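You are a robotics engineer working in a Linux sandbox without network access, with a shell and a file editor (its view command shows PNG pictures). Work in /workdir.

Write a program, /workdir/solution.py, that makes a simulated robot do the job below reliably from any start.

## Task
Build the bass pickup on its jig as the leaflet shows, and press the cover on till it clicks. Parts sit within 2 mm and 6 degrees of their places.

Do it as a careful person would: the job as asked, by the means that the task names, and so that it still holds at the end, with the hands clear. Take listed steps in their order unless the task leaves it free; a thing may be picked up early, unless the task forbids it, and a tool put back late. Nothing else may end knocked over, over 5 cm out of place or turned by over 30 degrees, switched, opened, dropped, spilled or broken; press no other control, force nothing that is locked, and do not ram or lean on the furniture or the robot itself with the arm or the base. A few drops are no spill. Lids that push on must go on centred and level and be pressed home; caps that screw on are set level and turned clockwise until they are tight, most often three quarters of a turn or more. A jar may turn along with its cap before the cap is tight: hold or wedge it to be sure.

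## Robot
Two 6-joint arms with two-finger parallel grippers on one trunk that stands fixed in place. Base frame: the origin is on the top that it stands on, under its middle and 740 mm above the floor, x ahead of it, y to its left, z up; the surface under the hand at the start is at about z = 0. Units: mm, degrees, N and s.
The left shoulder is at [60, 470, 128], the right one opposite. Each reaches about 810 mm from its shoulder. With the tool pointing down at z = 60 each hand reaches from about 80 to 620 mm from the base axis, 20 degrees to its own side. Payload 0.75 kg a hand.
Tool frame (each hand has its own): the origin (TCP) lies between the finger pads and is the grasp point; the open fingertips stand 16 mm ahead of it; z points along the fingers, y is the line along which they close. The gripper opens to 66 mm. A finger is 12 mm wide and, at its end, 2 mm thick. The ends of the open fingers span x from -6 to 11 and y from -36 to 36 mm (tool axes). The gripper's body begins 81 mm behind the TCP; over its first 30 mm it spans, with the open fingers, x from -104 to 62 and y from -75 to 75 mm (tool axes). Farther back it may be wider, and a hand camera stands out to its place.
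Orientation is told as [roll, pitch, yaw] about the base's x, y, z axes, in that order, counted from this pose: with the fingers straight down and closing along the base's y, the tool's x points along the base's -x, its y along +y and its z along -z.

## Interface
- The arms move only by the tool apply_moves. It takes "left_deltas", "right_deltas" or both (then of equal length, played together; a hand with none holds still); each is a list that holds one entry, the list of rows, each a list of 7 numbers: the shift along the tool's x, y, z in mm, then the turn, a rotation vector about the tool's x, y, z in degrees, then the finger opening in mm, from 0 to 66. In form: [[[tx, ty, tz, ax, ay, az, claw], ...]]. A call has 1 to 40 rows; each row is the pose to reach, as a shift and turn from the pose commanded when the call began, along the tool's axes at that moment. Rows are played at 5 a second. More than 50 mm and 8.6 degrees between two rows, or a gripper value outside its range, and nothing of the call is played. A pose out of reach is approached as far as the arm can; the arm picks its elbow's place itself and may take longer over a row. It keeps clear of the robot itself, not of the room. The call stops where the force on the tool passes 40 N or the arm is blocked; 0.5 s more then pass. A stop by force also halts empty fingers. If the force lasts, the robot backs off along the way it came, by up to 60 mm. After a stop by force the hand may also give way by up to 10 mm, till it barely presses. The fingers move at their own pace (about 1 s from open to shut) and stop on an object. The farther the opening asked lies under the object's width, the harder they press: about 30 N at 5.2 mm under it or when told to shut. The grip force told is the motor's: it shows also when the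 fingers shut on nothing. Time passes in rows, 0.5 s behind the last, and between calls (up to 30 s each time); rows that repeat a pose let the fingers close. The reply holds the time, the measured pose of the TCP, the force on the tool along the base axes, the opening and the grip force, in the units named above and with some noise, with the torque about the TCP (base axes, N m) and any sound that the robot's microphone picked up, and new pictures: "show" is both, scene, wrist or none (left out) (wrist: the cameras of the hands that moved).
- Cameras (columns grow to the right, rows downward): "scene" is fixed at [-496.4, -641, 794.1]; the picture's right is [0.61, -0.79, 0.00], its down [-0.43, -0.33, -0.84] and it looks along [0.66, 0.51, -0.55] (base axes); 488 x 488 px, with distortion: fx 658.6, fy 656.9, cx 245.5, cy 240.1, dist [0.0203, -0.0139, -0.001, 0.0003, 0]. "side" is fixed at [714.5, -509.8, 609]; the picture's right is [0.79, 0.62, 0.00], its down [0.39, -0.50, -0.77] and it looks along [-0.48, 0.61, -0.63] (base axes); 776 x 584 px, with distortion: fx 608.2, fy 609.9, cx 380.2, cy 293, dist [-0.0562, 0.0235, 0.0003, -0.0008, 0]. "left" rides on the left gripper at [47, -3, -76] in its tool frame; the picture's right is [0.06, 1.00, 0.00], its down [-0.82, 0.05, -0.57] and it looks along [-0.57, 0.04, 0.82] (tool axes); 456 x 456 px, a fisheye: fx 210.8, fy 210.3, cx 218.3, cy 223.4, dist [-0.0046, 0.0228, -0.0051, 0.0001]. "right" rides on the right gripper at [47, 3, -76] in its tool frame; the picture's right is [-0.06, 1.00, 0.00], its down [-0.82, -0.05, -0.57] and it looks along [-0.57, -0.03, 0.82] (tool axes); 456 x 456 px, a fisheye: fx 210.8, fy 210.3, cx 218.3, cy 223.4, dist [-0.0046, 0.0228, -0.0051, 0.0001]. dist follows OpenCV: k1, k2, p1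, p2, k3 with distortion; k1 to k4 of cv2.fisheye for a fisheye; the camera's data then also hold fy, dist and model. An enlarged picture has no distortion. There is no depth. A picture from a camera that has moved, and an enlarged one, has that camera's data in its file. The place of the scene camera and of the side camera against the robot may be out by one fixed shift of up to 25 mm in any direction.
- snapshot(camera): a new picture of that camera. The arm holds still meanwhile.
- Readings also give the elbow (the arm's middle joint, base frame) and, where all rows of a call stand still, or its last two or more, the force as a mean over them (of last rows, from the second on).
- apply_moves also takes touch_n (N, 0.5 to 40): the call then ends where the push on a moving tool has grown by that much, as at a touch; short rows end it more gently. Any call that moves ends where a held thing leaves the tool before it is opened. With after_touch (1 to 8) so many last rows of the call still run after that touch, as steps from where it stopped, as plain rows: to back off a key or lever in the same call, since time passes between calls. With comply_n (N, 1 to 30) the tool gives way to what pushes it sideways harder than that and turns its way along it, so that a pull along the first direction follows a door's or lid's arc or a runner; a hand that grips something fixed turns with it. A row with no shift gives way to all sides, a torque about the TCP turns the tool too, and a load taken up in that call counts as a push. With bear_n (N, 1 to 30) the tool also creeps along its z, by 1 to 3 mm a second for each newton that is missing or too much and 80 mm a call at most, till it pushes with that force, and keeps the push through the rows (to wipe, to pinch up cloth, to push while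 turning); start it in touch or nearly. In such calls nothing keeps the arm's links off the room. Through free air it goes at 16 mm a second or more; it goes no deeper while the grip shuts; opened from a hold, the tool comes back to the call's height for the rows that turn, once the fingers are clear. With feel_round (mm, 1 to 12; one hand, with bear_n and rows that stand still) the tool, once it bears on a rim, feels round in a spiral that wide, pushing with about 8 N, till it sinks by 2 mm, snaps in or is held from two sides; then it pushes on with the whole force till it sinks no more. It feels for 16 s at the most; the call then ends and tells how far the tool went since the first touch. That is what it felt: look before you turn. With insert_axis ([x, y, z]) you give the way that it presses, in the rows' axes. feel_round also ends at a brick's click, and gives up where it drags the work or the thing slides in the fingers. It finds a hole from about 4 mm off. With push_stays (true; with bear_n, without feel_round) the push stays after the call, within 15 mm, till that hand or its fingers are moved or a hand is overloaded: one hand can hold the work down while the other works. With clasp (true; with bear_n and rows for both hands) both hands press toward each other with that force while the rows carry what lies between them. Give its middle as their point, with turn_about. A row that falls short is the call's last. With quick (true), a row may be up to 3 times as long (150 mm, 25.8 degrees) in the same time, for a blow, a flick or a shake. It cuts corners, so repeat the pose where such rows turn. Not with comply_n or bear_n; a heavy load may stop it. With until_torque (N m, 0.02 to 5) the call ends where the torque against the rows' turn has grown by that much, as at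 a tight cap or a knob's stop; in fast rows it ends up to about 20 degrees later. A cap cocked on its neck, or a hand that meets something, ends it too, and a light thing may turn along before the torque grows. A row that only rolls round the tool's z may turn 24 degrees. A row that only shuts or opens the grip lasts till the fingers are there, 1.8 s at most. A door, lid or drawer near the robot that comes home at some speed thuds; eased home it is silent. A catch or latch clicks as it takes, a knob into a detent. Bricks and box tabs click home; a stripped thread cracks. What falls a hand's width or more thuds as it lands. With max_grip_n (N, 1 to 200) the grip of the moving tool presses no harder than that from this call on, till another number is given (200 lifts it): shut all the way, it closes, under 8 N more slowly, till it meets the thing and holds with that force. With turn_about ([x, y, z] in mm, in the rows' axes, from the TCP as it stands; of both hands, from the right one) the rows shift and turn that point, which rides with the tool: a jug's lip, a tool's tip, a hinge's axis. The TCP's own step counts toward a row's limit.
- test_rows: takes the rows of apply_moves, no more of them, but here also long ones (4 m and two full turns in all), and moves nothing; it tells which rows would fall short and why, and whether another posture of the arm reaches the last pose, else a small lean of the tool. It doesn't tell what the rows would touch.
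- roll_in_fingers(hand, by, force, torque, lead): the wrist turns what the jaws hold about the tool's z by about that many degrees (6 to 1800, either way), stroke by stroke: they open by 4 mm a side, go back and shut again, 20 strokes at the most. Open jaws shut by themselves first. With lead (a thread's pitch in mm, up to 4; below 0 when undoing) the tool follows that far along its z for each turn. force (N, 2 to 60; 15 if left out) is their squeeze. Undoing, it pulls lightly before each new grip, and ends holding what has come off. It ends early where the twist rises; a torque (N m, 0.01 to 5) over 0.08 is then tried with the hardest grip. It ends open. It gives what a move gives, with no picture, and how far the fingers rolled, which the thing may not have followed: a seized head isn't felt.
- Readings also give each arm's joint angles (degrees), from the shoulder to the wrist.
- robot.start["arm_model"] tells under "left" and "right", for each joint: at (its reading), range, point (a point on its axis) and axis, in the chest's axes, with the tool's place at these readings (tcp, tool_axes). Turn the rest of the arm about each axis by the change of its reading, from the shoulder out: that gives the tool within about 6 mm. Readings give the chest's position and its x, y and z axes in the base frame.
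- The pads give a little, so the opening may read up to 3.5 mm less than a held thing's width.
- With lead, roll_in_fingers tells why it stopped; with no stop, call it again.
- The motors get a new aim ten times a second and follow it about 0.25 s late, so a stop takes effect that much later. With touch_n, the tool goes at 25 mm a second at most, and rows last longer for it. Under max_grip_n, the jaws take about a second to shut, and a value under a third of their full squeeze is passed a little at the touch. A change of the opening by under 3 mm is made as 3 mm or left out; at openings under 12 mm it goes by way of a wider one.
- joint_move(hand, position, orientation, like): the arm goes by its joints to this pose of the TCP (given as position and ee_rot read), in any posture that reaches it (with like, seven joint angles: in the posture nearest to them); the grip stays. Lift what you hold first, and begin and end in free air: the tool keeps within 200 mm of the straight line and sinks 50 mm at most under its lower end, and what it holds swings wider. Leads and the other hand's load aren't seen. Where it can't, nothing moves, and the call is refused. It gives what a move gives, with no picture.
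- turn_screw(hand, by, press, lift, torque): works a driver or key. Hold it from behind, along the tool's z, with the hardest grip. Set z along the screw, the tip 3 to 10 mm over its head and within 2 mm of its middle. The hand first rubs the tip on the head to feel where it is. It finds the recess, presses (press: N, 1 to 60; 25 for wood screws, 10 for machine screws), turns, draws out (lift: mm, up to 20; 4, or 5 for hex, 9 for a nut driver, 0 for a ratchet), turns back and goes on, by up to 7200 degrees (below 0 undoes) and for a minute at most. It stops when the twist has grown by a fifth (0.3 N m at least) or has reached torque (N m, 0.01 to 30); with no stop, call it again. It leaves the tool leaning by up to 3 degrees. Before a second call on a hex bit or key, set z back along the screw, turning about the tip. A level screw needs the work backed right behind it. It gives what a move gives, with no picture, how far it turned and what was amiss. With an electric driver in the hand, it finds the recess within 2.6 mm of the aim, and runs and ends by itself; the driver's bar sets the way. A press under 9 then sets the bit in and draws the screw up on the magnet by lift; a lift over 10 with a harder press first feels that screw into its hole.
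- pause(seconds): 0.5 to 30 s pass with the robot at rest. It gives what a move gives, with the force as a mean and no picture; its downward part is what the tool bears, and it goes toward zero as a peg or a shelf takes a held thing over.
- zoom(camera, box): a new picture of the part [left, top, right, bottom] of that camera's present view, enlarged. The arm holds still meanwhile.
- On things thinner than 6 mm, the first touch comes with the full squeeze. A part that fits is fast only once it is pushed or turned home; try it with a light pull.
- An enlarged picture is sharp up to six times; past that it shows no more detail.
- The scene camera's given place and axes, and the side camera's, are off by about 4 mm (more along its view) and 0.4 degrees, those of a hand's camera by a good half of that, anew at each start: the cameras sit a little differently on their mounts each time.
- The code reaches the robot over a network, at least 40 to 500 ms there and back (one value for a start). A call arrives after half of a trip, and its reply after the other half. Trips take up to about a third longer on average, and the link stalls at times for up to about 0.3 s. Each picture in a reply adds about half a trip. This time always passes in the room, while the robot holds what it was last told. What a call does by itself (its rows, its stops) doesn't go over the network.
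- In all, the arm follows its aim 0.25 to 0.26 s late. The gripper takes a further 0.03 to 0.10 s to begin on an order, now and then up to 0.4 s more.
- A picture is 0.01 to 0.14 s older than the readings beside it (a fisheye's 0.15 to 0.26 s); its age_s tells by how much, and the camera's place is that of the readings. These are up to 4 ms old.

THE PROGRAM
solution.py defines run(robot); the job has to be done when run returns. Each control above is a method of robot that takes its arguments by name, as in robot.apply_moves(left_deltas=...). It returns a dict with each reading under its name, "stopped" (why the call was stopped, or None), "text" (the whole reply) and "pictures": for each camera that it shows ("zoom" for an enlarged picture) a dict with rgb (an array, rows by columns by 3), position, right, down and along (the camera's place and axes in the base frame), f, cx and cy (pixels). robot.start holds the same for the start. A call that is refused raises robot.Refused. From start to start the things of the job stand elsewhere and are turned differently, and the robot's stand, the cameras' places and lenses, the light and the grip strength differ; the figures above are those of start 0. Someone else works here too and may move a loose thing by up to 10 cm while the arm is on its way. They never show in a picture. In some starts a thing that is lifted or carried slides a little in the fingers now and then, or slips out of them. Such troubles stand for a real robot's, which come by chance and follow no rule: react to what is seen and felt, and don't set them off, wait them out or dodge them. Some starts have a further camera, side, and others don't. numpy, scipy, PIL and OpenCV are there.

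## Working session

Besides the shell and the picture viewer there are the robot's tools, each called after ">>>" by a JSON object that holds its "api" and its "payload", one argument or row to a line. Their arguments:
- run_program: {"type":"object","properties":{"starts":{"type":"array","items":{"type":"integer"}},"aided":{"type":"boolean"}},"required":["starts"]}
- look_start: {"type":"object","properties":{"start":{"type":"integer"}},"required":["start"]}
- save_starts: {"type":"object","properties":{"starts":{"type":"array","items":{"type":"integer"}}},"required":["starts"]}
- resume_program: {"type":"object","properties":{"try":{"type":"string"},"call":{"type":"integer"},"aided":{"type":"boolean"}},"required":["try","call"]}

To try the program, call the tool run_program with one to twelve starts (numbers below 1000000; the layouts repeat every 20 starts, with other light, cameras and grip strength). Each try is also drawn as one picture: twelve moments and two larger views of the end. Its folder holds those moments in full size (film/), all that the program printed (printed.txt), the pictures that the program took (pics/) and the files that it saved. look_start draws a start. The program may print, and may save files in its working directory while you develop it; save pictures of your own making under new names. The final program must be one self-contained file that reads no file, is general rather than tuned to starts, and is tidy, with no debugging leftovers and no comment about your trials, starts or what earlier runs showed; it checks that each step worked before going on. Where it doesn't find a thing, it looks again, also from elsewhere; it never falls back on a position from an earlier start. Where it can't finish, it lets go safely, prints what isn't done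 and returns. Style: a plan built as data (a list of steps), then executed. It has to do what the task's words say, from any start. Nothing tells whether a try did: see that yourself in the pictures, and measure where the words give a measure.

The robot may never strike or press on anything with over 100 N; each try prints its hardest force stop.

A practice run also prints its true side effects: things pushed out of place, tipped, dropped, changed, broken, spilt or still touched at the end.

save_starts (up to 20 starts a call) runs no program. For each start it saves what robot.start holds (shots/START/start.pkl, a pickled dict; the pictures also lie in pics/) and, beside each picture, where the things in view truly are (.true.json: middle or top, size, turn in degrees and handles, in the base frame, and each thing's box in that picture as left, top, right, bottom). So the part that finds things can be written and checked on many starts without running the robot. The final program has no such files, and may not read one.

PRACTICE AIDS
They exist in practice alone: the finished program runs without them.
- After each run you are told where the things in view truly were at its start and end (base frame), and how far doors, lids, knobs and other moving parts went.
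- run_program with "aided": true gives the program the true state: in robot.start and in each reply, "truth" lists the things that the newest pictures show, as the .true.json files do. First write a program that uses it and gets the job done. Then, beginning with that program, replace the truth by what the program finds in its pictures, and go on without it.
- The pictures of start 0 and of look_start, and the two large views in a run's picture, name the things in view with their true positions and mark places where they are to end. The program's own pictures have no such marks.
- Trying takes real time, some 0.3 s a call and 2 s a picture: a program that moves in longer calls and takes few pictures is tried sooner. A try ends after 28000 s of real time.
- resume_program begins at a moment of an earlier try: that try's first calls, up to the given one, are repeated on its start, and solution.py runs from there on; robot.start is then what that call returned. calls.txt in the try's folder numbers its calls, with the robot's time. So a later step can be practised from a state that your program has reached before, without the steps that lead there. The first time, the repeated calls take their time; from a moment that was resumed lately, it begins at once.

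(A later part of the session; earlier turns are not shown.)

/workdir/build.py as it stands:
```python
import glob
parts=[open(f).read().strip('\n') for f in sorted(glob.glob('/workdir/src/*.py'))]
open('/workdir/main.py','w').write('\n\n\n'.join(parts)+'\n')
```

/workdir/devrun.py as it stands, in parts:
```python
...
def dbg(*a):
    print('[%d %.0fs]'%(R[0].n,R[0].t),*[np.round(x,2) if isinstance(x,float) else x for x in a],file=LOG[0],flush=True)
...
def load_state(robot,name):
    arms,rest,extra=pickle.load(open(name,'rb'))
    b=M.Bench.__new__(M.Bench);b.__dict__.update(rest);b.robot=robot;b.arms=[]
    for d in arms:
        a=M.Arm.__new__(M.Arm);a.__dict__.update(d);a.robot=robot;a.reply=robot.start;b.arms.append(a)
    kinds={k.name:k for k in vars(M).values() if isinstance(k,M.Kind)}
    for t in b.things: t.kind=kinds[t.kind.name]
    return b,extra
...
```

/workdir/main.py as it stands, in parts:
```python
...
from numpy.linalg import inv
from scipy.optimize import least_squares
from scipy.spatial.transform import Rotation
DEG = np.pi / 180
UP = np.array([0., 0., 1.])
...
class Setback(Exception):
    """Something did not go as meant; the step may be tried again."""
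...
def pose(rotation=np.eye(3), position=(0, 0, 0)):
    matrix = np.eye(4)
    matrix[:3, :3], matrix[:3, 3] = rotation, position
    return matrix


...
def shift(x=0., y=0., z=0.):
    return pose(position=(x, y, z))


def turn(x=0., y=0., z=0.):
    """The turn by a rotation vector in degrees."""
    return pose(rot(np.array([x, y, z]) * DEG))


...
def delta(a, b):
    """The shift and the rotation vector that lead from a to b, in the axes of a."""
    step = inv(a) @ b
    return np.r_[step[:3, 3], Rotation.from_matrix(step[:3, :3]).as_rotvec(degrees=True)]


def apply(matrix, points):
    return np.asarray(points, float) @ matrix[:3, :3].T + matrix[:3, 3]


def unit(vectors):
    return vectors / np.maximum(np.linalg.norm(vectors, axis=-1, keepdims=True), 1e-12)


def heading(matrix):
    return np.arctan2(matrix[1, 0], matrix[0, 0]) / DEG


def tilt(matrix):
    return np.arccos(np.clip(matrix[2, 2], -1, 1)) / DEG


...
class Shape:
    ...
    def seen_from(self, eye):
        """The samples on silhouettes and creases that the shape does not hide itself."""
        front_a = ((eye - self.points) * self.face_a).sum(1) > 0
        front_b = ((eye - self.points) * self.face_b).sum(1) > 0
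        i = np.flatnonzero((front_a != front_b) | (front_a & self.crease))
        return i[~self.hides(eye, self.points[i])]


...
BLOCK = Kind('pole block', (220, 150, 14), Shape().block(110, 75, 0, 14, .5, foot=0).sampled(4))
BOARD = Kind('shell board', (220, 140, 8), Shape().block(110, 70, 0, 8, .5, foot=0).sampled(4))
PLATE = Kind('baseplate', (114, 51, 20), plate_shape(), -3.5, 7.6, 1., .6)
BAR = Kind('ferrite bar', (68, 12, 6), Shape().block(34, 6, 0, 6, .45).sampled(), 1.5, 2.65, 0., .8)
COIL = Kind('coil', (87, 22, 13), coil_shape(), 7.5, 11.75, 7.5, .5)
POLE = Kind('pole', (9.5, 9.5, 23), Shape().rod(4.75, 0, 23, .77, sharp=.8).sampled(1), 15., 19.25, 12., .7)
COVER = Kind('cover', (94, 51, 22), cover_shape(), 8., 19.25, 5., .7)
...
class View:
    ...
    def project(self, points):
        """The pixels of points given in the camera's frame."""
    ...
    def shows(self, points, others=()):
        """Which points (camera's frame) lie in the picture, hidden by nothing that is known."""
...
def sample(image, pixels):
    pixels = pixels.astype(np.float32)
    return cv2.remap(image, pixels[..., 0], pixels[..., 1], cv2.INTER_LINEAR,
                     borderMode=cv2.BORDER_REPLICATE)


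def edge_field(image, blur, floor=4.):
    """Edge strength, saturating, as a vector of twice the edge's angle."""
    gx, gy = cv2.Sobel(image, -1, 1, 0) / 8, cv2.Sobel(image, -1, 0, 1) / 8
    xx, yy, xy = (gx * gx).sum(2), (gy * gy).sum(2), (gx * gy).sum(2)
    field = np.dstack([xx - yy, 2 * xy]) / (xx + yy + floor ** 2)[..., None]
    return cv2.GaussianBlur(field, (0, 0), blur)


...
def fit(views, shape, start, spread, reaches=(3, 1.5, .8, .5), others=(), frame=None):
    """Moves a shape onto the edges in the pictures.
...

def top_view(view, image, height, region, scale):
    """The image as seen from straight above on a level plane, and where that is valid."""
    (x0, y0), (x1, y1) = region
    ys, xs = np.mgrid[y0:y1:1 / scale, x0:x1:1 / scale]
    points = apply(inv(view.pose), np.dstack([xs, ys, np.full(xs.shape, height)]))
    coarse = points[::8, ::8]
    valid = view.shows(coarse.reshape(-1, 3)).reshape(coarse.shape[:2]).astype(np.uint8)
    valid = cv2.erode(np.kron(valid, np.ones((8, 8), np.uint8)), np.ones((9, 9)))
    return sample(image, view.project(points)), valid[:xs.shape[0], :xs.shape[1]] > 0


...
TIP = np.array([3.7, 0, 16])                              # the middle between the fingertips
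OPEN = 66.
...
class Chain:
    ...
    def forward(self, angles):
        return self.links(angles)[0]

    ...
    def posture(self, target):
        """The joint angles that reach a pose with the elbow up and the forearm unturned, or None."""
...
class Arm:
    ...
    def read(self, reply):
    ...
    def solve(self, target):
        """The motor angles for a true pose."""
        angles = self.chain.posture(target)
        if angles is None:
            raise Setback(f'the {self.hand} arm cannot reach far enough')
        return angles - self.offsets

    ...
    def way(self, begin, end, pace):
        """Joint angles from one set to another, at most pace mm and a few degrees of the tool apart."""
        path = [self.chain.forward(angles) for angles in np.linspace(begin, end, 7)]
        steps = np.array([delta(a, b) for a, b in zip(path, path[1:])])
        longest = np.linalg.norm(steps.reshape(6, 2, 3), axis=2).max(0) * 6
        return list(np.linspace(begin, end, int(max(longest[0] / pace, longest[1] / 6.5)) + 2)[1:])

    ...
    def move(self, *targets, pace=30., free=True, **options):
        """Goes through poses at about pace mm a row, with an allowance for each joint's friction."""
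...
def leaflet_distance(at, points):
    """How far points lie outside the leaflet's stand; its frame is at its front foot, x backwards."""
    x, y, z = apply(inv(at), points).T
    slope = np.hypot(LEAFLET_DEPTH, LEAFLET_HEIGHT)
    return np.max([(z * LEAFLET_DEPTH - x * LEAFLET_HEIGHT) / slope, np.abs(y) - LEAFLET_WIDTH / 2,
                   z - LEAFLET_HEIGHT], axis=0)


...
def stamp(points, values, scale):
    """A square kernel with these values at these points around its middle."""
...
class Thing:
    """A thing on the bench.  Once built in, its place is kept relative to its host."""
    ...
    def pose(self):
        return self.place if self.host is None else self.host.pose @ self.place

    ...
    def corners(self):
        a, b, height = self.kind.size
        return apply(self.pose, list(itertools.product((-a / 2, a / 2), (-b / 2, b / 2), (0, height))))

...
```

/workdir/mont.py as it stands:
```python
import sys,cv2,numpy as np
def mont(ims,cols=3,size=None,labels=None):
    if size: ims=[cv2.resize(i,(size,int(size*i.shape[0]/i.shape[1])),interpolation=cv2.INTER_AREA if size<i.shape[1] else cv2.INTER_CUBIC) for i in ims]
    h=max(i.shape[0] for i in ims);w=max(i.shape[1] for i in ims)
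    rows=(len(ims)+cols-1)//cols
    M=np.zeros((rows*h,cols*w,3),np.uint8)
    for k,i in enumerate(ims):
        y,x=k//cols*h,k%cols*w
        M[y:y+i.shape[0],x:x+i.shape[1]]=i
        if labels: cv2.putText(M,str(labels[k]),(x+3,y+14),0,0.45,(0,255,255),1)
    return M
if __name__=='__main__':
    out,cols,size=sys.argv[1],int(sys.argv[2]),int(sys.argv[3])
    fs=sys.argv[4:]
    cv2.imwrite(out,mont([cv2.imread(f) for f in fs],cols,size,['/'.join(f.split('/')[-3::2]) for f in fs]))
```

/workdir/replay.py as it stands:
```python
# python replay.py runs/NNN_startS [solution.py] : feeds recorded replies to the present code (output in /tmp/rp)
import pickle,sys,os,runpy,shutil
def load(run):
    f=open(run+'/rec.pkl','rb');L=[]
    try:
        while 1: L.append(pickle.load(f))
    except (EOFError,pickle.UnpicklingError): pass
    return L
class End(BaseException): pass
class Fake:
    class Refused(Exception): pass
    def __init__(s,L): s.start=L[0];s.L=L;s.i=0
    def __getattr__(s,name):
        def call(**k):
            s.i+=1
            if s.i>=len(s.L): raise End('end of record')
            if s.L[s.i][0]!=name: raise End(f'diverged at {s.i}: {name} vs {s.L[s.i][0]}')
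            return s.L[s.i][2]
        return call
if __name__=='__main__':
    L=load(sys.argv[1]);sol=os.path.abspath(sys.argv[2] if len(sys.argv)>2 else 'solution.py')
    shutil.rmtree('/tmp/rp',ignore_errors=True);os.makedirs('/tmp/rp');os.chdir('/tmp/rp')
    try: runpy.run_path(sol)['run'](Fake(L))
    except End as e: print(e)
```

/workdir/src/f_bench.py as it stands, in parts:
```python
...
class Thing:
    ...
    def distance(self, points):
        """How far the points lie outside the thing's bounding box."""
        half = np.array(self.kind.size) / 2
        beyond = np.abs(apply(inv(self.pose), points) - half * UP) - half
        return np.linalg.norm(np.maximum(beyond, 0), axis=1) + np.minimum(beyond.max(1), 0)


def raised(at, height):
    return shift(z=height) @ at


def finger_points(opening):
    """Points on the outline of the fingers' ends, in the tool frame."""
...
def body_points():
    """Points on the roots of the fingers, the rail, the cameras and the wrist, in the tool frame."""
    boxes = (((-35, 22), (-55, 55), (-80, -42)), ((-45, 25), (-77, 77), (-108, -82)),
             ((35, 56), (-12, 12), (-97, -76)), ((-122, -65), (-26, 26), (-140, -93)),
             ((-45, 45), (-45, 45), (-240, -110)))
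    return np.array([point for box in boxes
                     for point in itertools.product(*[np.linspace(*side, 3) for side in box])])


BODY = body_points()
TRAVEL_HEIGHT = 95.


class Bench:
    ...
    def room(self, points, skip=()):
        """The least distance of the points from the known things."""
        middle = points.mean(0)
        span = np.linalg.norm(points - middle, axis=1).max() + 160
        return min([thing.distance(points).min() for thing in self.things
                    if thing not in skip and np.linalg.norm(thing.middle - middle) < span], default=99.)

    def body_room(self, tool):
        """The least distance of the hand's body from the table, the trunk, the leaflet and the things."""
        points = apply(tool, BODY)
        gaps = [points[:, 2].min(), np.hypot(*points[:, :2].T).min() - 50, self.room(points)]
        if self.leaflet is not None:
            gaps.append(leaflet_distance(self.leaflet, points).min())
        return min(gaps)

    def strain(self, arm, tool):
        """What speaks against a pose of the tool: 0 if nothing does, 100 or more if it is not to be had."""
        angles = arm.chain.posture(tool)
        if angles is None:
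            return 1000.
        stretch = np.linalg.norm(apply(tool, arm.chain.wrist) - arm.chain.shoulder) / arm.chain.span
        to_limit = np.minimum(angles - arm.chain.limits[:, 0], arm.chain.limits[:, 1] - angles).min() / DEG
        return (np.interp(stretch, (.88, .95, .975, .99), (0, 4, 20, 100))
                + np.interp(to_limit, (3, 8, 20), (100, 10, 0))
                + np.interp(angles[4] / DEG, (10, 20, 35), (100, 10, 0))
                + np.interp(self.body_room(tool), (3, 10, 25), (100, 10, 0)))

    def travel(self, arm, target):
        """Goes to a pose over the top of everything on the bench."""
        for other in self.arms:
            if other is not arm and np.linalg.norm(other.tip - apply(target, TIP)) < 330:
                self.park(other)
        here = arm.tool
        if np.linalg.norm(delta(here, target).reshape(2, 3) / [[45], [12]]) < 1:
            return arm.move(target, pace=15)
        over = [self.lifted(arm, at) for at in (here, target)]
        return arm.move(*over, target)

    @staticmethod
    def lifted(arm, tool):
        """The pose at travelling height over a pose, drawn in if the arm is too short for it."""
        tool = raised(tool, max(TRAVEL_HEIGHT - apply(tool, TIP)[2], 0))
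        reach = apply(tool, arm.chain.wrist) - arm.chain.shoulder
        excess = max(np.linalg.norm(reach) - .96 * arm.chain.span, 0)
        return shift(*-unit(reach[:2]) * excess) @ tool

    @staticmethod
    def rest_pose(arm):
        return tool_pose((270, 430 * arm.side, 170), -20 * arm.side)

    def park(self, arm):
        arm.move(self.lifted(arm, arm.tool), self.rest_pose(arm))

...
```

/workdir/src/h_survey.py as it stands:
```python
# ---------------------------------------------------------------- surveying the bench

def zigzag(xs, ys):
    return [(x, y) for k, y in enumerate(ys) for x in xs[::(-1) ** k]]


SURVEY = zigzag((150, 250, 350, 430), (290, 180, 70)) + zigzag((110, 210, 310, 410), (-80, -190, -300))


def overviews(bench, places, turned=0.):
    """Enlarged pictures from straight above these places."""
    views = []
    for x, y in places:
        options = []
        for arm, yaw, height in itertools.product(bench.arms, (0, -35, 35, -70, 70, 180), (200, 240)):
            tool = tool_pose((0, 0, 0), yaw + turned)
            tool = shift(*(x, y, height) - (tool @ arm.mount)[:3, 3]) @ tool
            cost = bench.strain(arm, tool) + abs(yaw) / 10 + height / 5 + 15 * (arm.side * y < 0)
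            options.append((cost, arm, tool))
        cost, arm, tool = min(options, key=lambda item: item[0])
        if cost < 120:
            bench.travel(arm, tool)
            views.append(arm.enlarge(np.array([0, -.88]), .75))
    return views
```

```bash
cd /workdir
python - <<'E'
f='src/f_bench.py'
s=open(f).read()
s=s.replace("""for point in itertools.product(*[np.linspace(*side, 3) for side in box])])""","""for point in itertools.product(*[np.linspace(*side, np.ptp(side) // 30 + 2) for side in box])])""")
a=s.index("    def travel(self");b=s.index("    @staticmethod\n    def rest_pose")
s=s[:a]+'''    def swept_room(self, arm, poses):
        """The least room that the hand and its load have on the way through these poses."""
        ends = finger_points(OPEN if arm.load is None else arm.width)
        if arm.load is not None:
            ends = np.vstack([ends, apply(arm.held, arm.load.kind.shape.points[::10])])
        stations, least = [arm.solve(at) for at in poses], 99.
        for begin, end in zip(stations, stations[1:]):
            for angles in arm.way(begin, end, 20.):
                tool = arm.chain.forward(angles + arm.offsets)
                points = apply(tool, ends)
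                least = min(least, self.body_room(tool), self.room(points, [arm.load]), points[:, 2].min() - 30)
        return least

    def travel(self, arm, target):
        """Goes to a pose on a way that keeps clear of everything on the bench."""
        for other in self.arms:
            if other is not arm and np.linalg.norm(delta(other.tool, self.rest_pose(other))[:3]) > 60:
                self.park(other)
        self.cross(arm, target)

    def cross(self, arm, target):
        here = arm.tool
        if np.linalg.norm(delta(here, target).reshape(2, 3) / [[40], [10]]) < 1:
            return arm.move(target, pace=15)
        ways = []
        for back, height in itertools.product((0, 60, 120, 180), (70, 95, 130)):
            over = [self.lifted(arm, at, height) for at in (here, target)]
            if back:
                over[1:1] = [self.lifted(arm, shift(x=-back * (at[0, 3] > 110 + back)) @ at, height) for at in over]
            if all(arm.chain.posture(at) is not None for at in over):
                ways.append((self.swept_room(arm, over), over))
                if ways[-1][0] > 17:
                    break
        room, over = max(ways, key=lambda way: way[0], default=(0, None))
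        dbg('cross', arm.hand, room, back, height) if room < 17 or back else 0  #DBG
        if room < 5:
            raise Setback(f'the {arm.hand} arm has no free way')
        return arm.move(*over, target)

    @staticmethod
    def lifted(arm, tool, height=95.):
        """A pose with its fingertips at least this high, drawn in if the arm is too short for it."""
        tool = raised(tool, max(height - apply(tool, TIP)[2], 0))
        reach = apply(tool, arm.chain.wrist) - arm.chain.shoulder
        excess = max(np.linalg.norm(reach) - .975 * arm.chain.span, 0)
        return shift(*-unit(reach[:2]) * excess * 1.1) @ tool

'''+s[b:]
s=s.replace("        arm.move(self.lifted(arm, arm.tool), self.rest_pose(arm))","        self.cross(arm, self.rest_pose(arm))")
s=s.replace("TRAVEL_HEIGHT = 95.\n","")
s=s.replace('''        """The least distance of the points from the known things."""
        middle = points.mean(0)
        span = np.linalg.norm(points - middle, axis=1).max() + 160
        return min([thing.distance(points).min() for thing in self.things
                    if thing not in skip and np.linalg.norm(thing.middle - middle) < span], default=99.)
''','''        """The least distance of the points from the table, the leaflet and the known things."""
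        gaps = [points[:, 2].min()]
        if self.leaflet is not None:
            gaps.append(leaflet_distance(self.leaflet, points).min() - 6)
        low = points[points[:, 2] < 100]
        if len(low):
            gaps += [thing.distance(low).min() for thing in self.things if thing not in skip]
        return min(gaps)
''')
a=s.index("    def body_room(self");b=s.index("    def strain")
s=s[:a]+'''    def body_room(self, tool):
        """The least distance of the hand's body from the trunk and from all else."""
        points = apply(tool, BODY)
        return min(np.hypot(*points[:, :2].T).min() - 40, self.room(points))

'''+s[b:]
open(f,'w').write(s)
E
cat > det.py <<'E'
import sys,numpy as np,pickle,json,glob,time,cv2
sys.path.insert(0,'/workdir')
from devrun import *
from replay import load
from mont import mont
class F: start=None
def data(run):
    b,views=load_state(F,run+'/state.pkl')
    for v in views+b.glances: v.image=cv2.GaussianBlur(np.sqrt(v.rgb.astype(np.float32)+8)*16,(0,0),.7)
    L=load(run);truth=L[0]['truth'];names={t['name'] for t in truth}
    for n,k,r in L[1:]:
        for t in r.get('truth') or []:
            if t['name'] not in names: truth.append(t);names.add(t['name'])
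    return b,views,truth
if __name__=='__main__':
    b,views,truth=data(sys.argv[1])
    cv2.imwrite('v/m.png',mont([v.rgb[...,::-1] for v in views[12:]],4,400,range(len(views))))
E
python build.py; python det.py runs/016_start8
```

```text
(no output)
```

View /workdir/v/m.png

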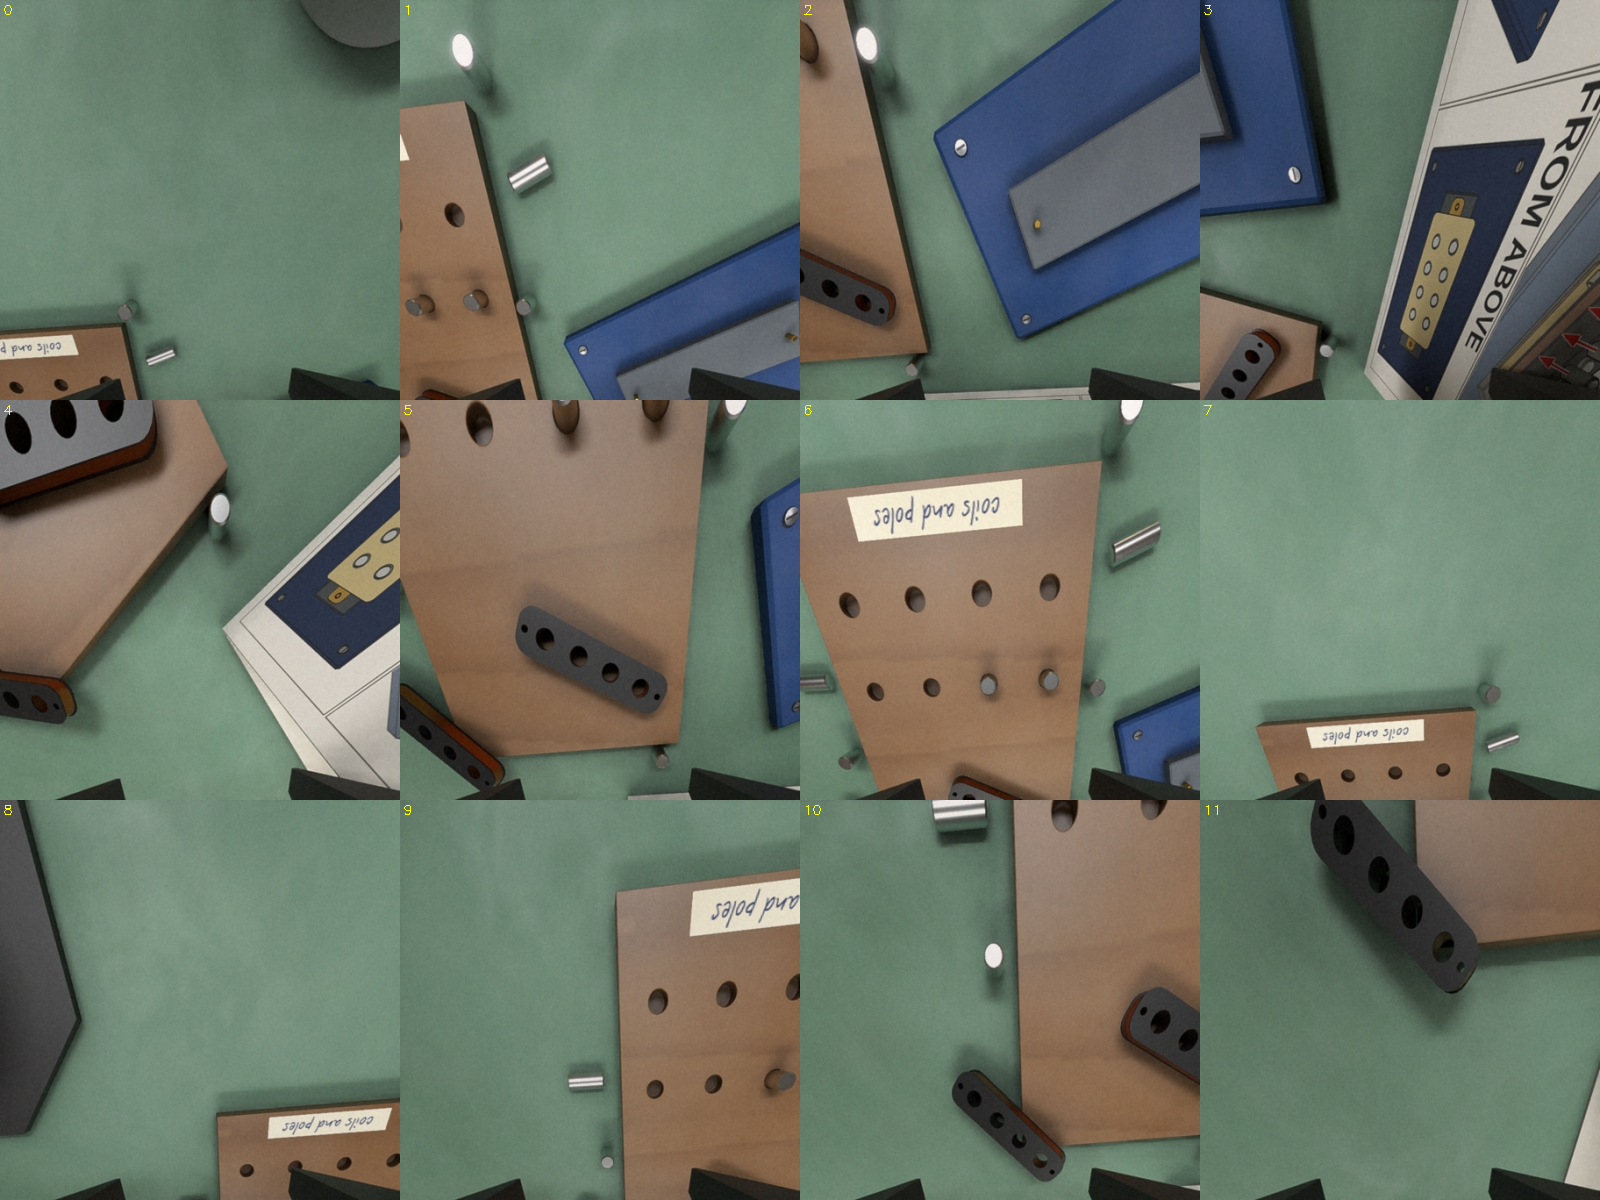

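```bash
cd /workdir && python - <<'E'
s=open('src/a_geometry.py').read()
s=s.replace("from scipy.optimize","from scipy import fft\nfrom scipy.optimize")
open('src/a_geometry.py','w').write(s)
s=open('src/h_survey.py').read()
s+='''

class Sweep:
    """The edges that several pictures agree on, on level planes at one height after another."""

    def __init__(self, views, hidden):
        nadirs = np.array([view.pose[:2, 3] for view in views])
        self.corner = np.floor(nadirs.min(0) - 170)
        self.size = [fft.next_fast_len(int(side)) for side in np.ptp(nadirs, axis=0)[::-1] + 342]
        self.views, self.hidden, self.spectra = views, hidden, {}

    def spectrum(self, height):
        if height not in self.spectra:
            total, count = np.zeros(self.size, np.complex64), np.zeros(self.size, np.float32)
            for view in self.views:
                column, row = (view.pose[:2, 3] - 170 - self.corner).astype(int)
                low = self.corner + (column, row)
                image, valid = top_view(view, view.image, height, (low, low + 340), 1, self.hidden)
                window = np.s_[row:row + 340, column:column + 340]
                total[window] += edge_field(image, .8).view(np.complex64)[..., 0] * valid
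                count[window] += valid
            self.spectra[height] = fft.fft2(total / (count + .5))
        return self.spectra[height]

    def candidates(self, shape, rest, yaws, supports, count, apart):
        """The poses of a shape, resting so on supports up to this high, that suit the edges best."""
        i = shape.seen_from(apply(inv(rest), 1e4 * UP))
        points = apply(rest, shape.points[i])
        run = shape.directions[i] @ rest[:2, :3].T @ (1, 1j)
        usual = np.median(points[:, 2])
        weights = shape.weights[i] * (np.abs(points[:, 2] - usual) < 5) * (np.abs(run) > .5)
        heights = [h for h in range(1, 80, 4) if -3 <= h - usual <= supports + 2]
        best, chosen = np.zeros(self.size, np.float32), np.zeros((*self.size, 2))
        for yaw in yaws:
            kernel = stamp(points[:, :2] @ turn(z=yaw)[:2, :2].T,
                           -run ** 2 * np.exp(2j * yaw * DEG) * weights / weights.sum(), 1)
            wanted, half = fft.fft2(kernel, self.size).conj(), len(kernel) // 2
            for height in heights:
                merit = np.roll(fft.ifft2(self.spectrum(height) * wanted).real, (half, half), (0, 1))
                chosen[merit > best] = yaw, height - usual
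                best = np.maximum(best, merit)
        peaks = np.argwhere((best >= cv2.dilate(best, np.ones((apart, apart)))) & (best > .08))
        peaks = sorted(map(tuple, peaks), key=lambda peak: -best[peak])[:count]
        return [(best[peak], shift(*self.corner + peak[::-1], chosen[peak][1]) @ turn(z=chosen[peak][0]) @ rest)
                for peak in peaks]
'''
open('src/h_survey.py','w').write(s)
s=open('src/c_vision.py').read()
a=s.index("def top_view")
s=s[:a]+'''def top_view(view, image, height, region, scale, others=()):
    """The image as seen from straight above on a level plane, and where that is valid."""
    (x0, y0), (x1, y1) = region
    ys, xs = np.mgrid[y0:y1:1 / scale, x0:x1:1 / scale].astype(np.float32)
    back = inv(view.pose @ inv(view.pose) @ view.pose).astype(np.float32)
    points = np.dstack([xs, ys]) @ back[:3, :2].T + back[:3, 2] * height + back[:3, 3]
    coarse = points[3::6, 3::6]
    valid = view.shows(coarse.reshape(-1, 3), others).reshape(coarse.shape[:2]).astype(np.uint8)
    valid = cv2.erode(cv2.resize(valid, xs.shape[::-1], interpolation=cv2.INTER_NEAREST), np.ones((7, 7)))
    return sample(image, view.project(points)), valid > 0
'''.replace("inv(view.pose @ inv(view.pose) @ view.pose)","inv(view.pose)")
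open('src/c_vision.py','w').write(s)
E
python build.py
cat > det1.py <<'E'
from det import *
from main import *
from main import DEG
NAMES={'brass baseplate':PLATE,'ferrite bar':BAR,'copper coil':COIL,'steel pole':POLE,'pickup cover':COVER,'pole block':BLOCK,'shell board':BOARD}
I=np.eye(4)
def side(k,ax): 
    return shift(z=k.size[1]/2)@turn(**{ax:90})@shift(z=-k.size[2]/2)
ST=[(BLOCK,I,range(0,180,3),0,2,61),(BOARD,I,range(0,180,3),0,2,61),(PLATE,I,range(0,180,4),16,2,31),(BAR,I,range(0,180,4),16,3,21),(COVER,I,range(0,180,4),16,2,31),(COIL,I,range(0,180,4),16,4,25),(COIL,side(COIL,'x'),range(0,180,4),16,3,25),(POLE,I,[0],16,16,9),(POLE,side(POLE,'y'),range(0,180,10),16,8,13)]
for run in sys.argv[1:]:
    b,views,truth=data(run);print('==',run);t0=time.time()
    for h in('left','right'):
        vs=[v for v in views if v.arm==h];S=Sweep(vs,())
        for k,rest,yaws,sup,n,ap in ST:
            if (h=='left')!=(k in(BOARD,PLATE,BAR,COVER)): continue
            out=[]
            for m,at in S.candidates(k.shape,rest,yaws,sup,n,ap):
                c=Thing(k,at).middle
                if leaflet_distance(b.leaflet,c[None])[0]<0: continue
                d=min([(np.linalg.norm(c[:2]-t['centre'][:2]),t['tilt']) for t in truth if NAMES.get(t['name']) is k],default=(99,0))
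                out.append('%.2f%s'%(m,'*%d(z%.0f)'%(d[1],c[2]) if d[0]<12 else ''))
            print(k.name,round(tilt(rest)),' '.join(out))
    print(time.time()-t0)
E
python det1.py runs/016_start{8,5}
```

```text
== runs/016_start8
shell board 0 0.66*0(z6) 0.38
baseplate 0 0.41*0(z25) 0.26
ferrite bar 0 0.57 0.50 0.50*0(z18)
cover 0 0.71*0(z18) 0.42
pole block 0 0.68*0(z6) 0.32
coil 0 0.58*0(z18) 0.39*18(z18) 0.39 0.37
coil 90 0.58 0.53 0.47
pole 0 0.61 0.58 0.54 0.51 0.51 0.49 0.48*0(z10) 0.48*0(z10) 0.47 0.47*0(z10) 0.46*0(z18) 0.45*0(z10) 0.44 0.40*0(z18)
pole 90 0.37*90(z7) 0.33*90(z7) 0.32 0.30 0.29 0.28
12.28358769416809
== runs/016_start5
shell board 0 0.63*0(z6) 0.32
baseplate 0 0.47*0(z25) 0.23
ferrite bar 0 0.56*0(z18) 0.56 0.50
cover 0 0.66*0(z22) 0.38
pole block 0 0.65*0(z6) 0.28
coil 0 0.59*0(z18) 0.38 0.37 0.35*90(z6)
coil 90 0.63*90(z12) 0.61 0.60
pole 0 0.56 0.54 0.53 0.53 0.52*0(z18) 0.49*0(z18) 0.46*0(z18) 0.45*0(z14) 0.44*0(z18) 0.44*0(z10) 0.36 0.35 0.34 0.33
pole 90 0.44 0.42 0.40*90(z3) 0.38 0.36 0.29 0.29 0.28
12.490682601928711
```

```bash
cd /workdir && cat > det2.py <<'E'
from det import *
from main import *
from main import DEG
NAMES={'brass baseplate':PLATE,'ferrite bar':BAR,'copper coil':COIL,'steel pole':POLE,'pickup cover':COVER,'pole block':BLOCK,'shell board':BOARD}
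I=np.eye(4)
def side(k,ax): 
    return shift(z=k.size[1]/2)@turn(**{ax:90})@shift(z=-k.size[2]/2)
ST=[(BLOCK,I,range(0,180,3),0,1,61),(BOARD,I,range(0,180,3),0,1,61),(PLATE,I,range(0,180,4),16,2,31),(COVER,I,range(0,180,4),16,2,31),(BAR,I,range(0,180,4),16,6,21),(COIL,I,range(0,180,4),16,5,25),(COIL,side(COIL,'x'),range(0,180,4),16,6,25),(POLE,I,[0],16,24,9),(POLE,side(POLE,'y'),range(0,180,10),16,12,13)]
def colour(views,th):
    c=th.corners();top=np.r_[th.middle[:2],c[:,2].max()]
    ax=np.argmax(th.kind.size); run=th.pose[:3,ax]*th.kind.size[ax]*.35*(abs(th.pose[2,ax])<.7)
    pts=top+np.outer(np.linspace(-1,1,9),run)
    if th.kind is COIL and tilt(th.pose)<45: pts=np.vstack([pts+s*7.5*th.pose[:3,1] for s in(1,-1)])
    out=[]
    for v in views:
        l=apply(inv(v.pose),pts);ok=v.shows(l)
        if ok.any(): out.append(np.median(sample(v.rgb,v.project(l[ok])[None])[0],0))
    if not out: return np.zeros(3)
    lg=np.log(np.array(out)+10.);return np.median(np.c_[lg[:,0]-lg[:,1],lg[:,2]-lg[:,1],np.array(out)[:,1]/100],0)
R=[]
for run in sys.argv[1:]:
    b,views,truth=data(run);t0=time.time()
    for h in('left','right'):
        vs=[v for v in views if v.arm==h];S=Sweep(vs,())
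        for k,rest,yaws,sup,n,ap in ST:
            if (h=='left')!=(k in(BOARD,PLATE,BAR,COVER)): continue
            for m,at in S.candidates(k.shape,rest,yaws,sup,n,ap):
                c=Thing(k,at).middle
                if leaflet_distance(b.leaflet,c[None])[0]<0: continue
                near=[v for v in vs if v.shows(apply(inv(v.pose),Thing(k,at).corners())).any()]
                frame=shift(*c)@turn(z=heading(at@inv(rest)))
                sp=(2,2,5,.5,.5,.01) if k is POLE and rest is I else (2,2,3,.01,1,8) if k is POLE else (4,4,5,1,1,3) if k in(BLOCK,BOARD) else (4,4,5,5,5,3)
                at,q=fit(near,k.shape,at,sp,frame=frame,reaches=(2,1.5,1,.7) if k is POLE else (5,4,3,2,1.2,.7))
                th=Thing(k,at);c=th.middle
                d=min([(np.linalg.norm(c[:2]-t['centre'][:2]),t['tilt'],t['centre'][2]) for t in truth if NAMES.get(t['name']) is k],default=(99,0,0))
                ok=d[0]<14 and (d[1]>45)==(rest is not I)
                R.append((k.name,round(tilt(rest)),ok,run[-2:],m,q,c,d[2],tilt(at),d[1],colour(near,th),len(near)))
    print(run,time.time()-t0)
pickle.dump(R,open('/tmp/R%s.pkl'%sys.argv[1][-1],'wb'))
E
(python det2.py runs/016_start{0,3,5,6} & python det2.py runs/016_start{8,9,12}; wait)
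cat > det3.py <<'E'
import pickle,glob,numpy as np,itertools
np.set_printoptions(precision=2,suppress=True,linewidth=200,sign=' ',floatmode='fixed')
R=sum([pickle.load(open(f,'rb')) for f in glob.glob('/tmp/R?.pkl')],[])
for key in sorted({r[:2] for r in R}):
    rs=[r for r in R if r[:2]==key];T=sorted([r for r in rs if r[2]],key=lambda r:r[5]);Fa=sorted([r for r in rs if not r[2]],key=lambda r:-r[5])
    print('==',key,len(T),len(Fa))
    if T:
        C=np.array([r[10] for r in T]);print('   colour range',C.min(0),C.max(0),'dz',np.array([min(r[6][2]-r[7] for r in T),max(r[6][2]-r[7] for r in T)]))
    for r in T[:4]+Fa[:(8 if 'pole'==key[0] else 3)]: print('  ',r[2],r[3],'m%.2f q%.2f'%r[4:6],r[6].round().astype(int),r[7],'tilt %.0f/%d'%r[8:10],r[10],r[11])
E
python det3.py
```

```text
runs/016_start8 16.404698133468628
runs/016_start9 14.818742275238037
runs/016_start12 15.242038011550903
runs/016_start0 15.551288843154907
runs/016_start3 14.371760129928589
runs/016_start5 14.682475328445435
runs/016_start6 14.528711318969727
== ('baseplate', 0) 7 7
   colour range [ 0.12 -0.82  1.44] [ 0.24 -0.63  2.08] dz [-1.23  0.17]
   True t5 m0.47 q0.37 [ 262  223   26] 26.0 tilt 1/0 [ 0.18 -0.74  1.55] 7
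   True t8 m0.41 q0.40 [ 204  190   26] 26.0 tilt 1/0 [ 0.14 -0.74  1.44] 6
   True t3 m0.42 q0.65 [ 264  240   25] 26.0 tilt 0/0 [ 0.24 -0.80  1.44] 7
   True t6 m0.50 q0.66 [ 260  243   25] 26.0 tilt 0/0 [ 0.23 -0.77  1.45] 7
   False t0 m0.29 q0.26 [ 444  212   12] 26.0 tilt 1/0 [-0.21 -0.21  1.31] 6
   False 12 m0.29 q0.23 [ 379   36   25] 26.0 tilt 4/0 [-0.05  0.03  1.41] 4
   False t3 m0.25 q0.22 [ 451  307   33] 26.0 tilt 7/0 [ 0.10 -0.30  1.74] 4
== ('coil', 0) 12 22
   colour range [-0.09 -0.04  0.46] [ 0.02  0.05  0.92] dz [-2.48  0.40]
   True 12 m0.43 q0.36 [ 403 -304   14] 16.0 tilt 7/14 [-0.03 -0.02  0.52] 4
   True t6 m0.50 q0.37 [324 -91  20] 21.0 tilt 1/0 [ 0.00  0.04  0.74] 6
   True 12 m0.52 q0.41 [ 343 -168   21] 21.0 tilt 0/0 [-0.02  0.00  0.78] 6
   True t3 m0.44 q0.43 [ 228 -252   18] 18.0 tilt 15/15 [-0.06  0.02  0.55] 6
   False t9 m0.38 q0.53 [ 381 -191   21] 21.0 tilt 1/0 [-0.05  0.03  0.73] 6
   False t9 m0.38 q0.47 [ 344 -125   20] 21.0 tilt 1/0 [-0.04  0.03  0.79] 5
   False t6 m0.40 q0.44 [455 -93   3] 11.0 tilt 13/90 [ 0.05 -0.08  0.51] 2
== ('coil', 90) 2 40
   colour range [ 0.59 -0.61  0.58] [ 0.61 -0.59  0.98] dz [-1.57 -0.69]
   True t5 m0.63 q0.52 [ 371 -264   10] 11.0 tilt 90/90 [ 0.59 -0.59  0.98] 4
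   True t6 m0.60 q0.53 [452 -93   9] 11.0 tilt 94/90 [ 0.61 -0.61  0.58] 2
   False t8 m0.53 q0.36 [224 -32  25] 21.0 tilt 80/0 [-0.20 -0.13  0.88] 3
   False t9 m0.48 q0.36 [ 447 -114   11] 21.0 tilt 85/0 [-0.20  0.32  0.57] 2
   False t6 m0.53 q0.35 [468 -81  10] 11.0 tilt 78/90 [ 0.01 -0.01  1.56] 2
== ('cover', 0) 7 7
   colour range [-0.00 -0.31  1.88] [ 0.12 -0.12  2.54] dz [-1.14  2.32]
   True t5 m0.66 q0.31 [ 390  216   21] 19.0 tilt 0/0 [ 0.00 -0.12  2.54] 6
   True t8 m0.71 q0.52 [ 340  149   19] 19.0 tilt 0/0 [ 0.01 -0.20  2.23] 8
   True t6 m0.75 q0.59 [ 388  246   19] 19.0 tilt 1/0 [ 0.08 -0.26  2.26] 5
   True t0 m0.68 q0.66 [ 369  217   18] 19.0 tilt 0/0 [ 0.05 -0.27  2.37] 9
   False t9 m0.33 q0.49 [ 346  286   19] 17.0 tilt 8/8 [-0.01 -0.12  2.54] 6
   False t0 m0.40 q0.44 [ 374  236   18] 19.0 tilt 1/0 [ 0.05 -0.29  2.34] 6
   False t3 m0.27 q0.42 [ 264  240    6] 16.0 tilt 0/7 [ 0.24 -0.81  1.42] 8
== ('ferrite bar', 0) 7 32
   colour range [-0.08 -0.02  0.80] [ 0.04  0.13  1.04] dz [-1.01  2.03]
   True t5 m0.56 q0.44 [ 321  232   21] 19.0 tilt 26/0 [-0.00  0.02  1.04] 7
   True t8 m0.50 q0.46 [ 264  191   19] 19.0 tilt 2/0 [-0.06  0.05  0.81] 4
   True t0 m0.63 q0.63 [ 315  245   19] 19.0 tilt 4/0 [-0.01 -0.02  0.86] 5
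   True t6 m0.62 q0.63 [ 320  244   18] 19.0 tilt 1/0 [ 0.03  0.01  0.84] 5
   False t9 m0.54 q0.78 [ 173  239   18] 19.0 tilt 8/0 [ 0.06 -0.07  1.69] 5
   False 12 m0.60 q0.69 [ 226  192    9] 19.0 tilt 3/0 [-0.00 -0.02  2.21] 6
   False t3 m0.51 q0.67 [ 232  241   10] 19.0 tilt 0/0 [ 0.31 -0.32  0.95] 5
== ('pole', 0) 52 83
   colour range [-0.28 -0.15  0.60] [ 0.05  0.04  2.43] dz [-2.58 13.22]
   True 12 m0.28 q0.12 [ 209 -283   25] 12.0 tilt 0/0 [-0.19 -0.15  1.16] 3
   True t9 m0.39 q0.16 [402 -75  24] 12.0 tilt 0/0 [-0.22 -0.11  0.60] 3
   True t5 m0.45 q0.21 [ 203 -202   13] 12.0 tilt 0/0 [-0.01 -0.02  2.23] 4
   True t3 m0.33 q0.22 [318 -77  13] 12.0 tilt 0/0 [-0.28 -0.13  0.72] 4
   False 12 m0.52 q0.40 [ 422 -283   19] 18.0 tilt 0/0 [ 0.49 -0.26  0.10] 2
   False t9 m0.53 q0.39 [ 383 -182   16] 12.0 tilt 0/0 [-0.07 -0.05  0.07] 5
   False t9 m0.52 q0.38 [ 335 -122   17] 12.0 tilt 0/0 [ 0.20 -0.07  0.07] 3
   False t3 m0.37 q0.38 [ 220 -279    7] 18.0 tilt 0/0 [-0.15 -0.03  0.33] 4
   False t9 m0.55 q0.37 [ 369 -237   17] 5.0 tilt 0/90 [ 0.70 -0.45  0.11] 6
   False t9 m0.58 q0.37 [ 379 -200   16] 12.0 tilt 0/0 [ 0.00  0.00  0.06] 6
   False t5 m0.56 q0.36 [ 404 -193   16] 12.0 tilt 0/0 [ 0.08 -0.08  0.03] 4
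   False t8 m0.61 q0.36 [ 324 -184   16] 12.0 tilt 0/0 [ 0.17 -0.15  0.04] 5
== ('pole', 90) 5 66
   colour range [-0.04 -0.07  1.02] [ 0.00  0.03  2.28] dz [-1.89  4.36]
   True t8 m0.33 q0.27 [ 177 -117    9] 5.0 tilt 90/90 [-0.02 -0.07  1.18] 4
   True t8 m0.37 q0.28 [ 227 -312    9] 5.0 tilt 90/90 [-0.02 -0.06  1.02] 3
   True t6 m0.29 q0.29 [ 190 -143    3] 5.0 tilt 90/90 [ 0.00  0.00  1.09] 5
   True t5 m0.40 q0.33 [365 -63   3] 5.0 tilt 90/90 [-0.00 -0.00  2.28] 3
   False t0 m0.31 q0.39 [ 218 -164    5] 18.0 tilt 90/0 [-0.09 -0.08  2.46] 5
   False t3 m0.29 q0.39 [ 222 -162   10] 18.0 tilt 90/0 [-0.03  0.00  2.55] 4
   False t3 m0.26 q0.39 [ 327   15    4] 12.0 tilt 90/0 [-0.55  0.29  0.28] 1
   False t9 m0.34 q0.38 [ 172 -137   13] 12.0 tilt 91/0 [-0.01 -0.01  2.54] 4
   False t9 m0.27 q0.37 [ 374 -102   14] 12.0 tilt 91/0 [ 0.18 -0.18  1.30] 4
   False t9 m0.33 q0.37 [ 172 -161   13] 12.0 tilt 89/0 [-0.01  0.00  2.53] 5
   False t0 m0.29 q0.37 [ 427 -254    5] 18.0 tilt 90/0 [-0.26 -0.16  0.96] 2
   False t6 m0.31 q0.37 [ 224 -135   12] 12.0 tilt 90/0 [-0.00 -0.03  2.47] 3
== ('pole block', 0) 7 0
   colour range [ 0.15 -0.27  1.03] [ 0.25 -0.17  1.41] dz [-0.71  0.55]
   True t8 m0.68 q0.43 [ 261 -215    7] 7.0 tilt 0/0 [ 0.25 -0.27  1.03] 12
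   True t6 m0.56 q0.44 [ 322 -163    7] 7.0 tilt 0/0 [ 0.23 -0.20  1.24] 8
   True 12 m0.63 q0.47 [ 328 -211    8] 7.0 tilt 1/0 [ 0.22 -0.27  1.32] 7
   True t5 m0.65 q0.48 [ 320 -166    7] 7.0 tilt 0/0 [ 0.22 -0.26  1.37] 9
== ('shell board', 0) 7 0
   colour range [ 0.13 -0.51  0.99] [ 0.30 -0.26  1.42] dz [-8.26 -2.50]
   True t5 m0.63 q0.35 [ 317  232    4] 8.0 tilt 1/0 [ 0.21 -0.26  1.32] 10
   True t8 m0.66 q0.38 [ 260  190    6] 8.0 tilt 2/0 [ 0.13 -0.48  1.42] 9
   True t9 m0.68 q0.49 [ 262  229    0] 8.0 tilt 3/0 [ 0.13 -0.37  1.33] 9
   True t0 m0.63 q0.61 [ 310  244    4] 8.0 tilt 1/0 [ 0.20 -0.50  1.21] 11
```

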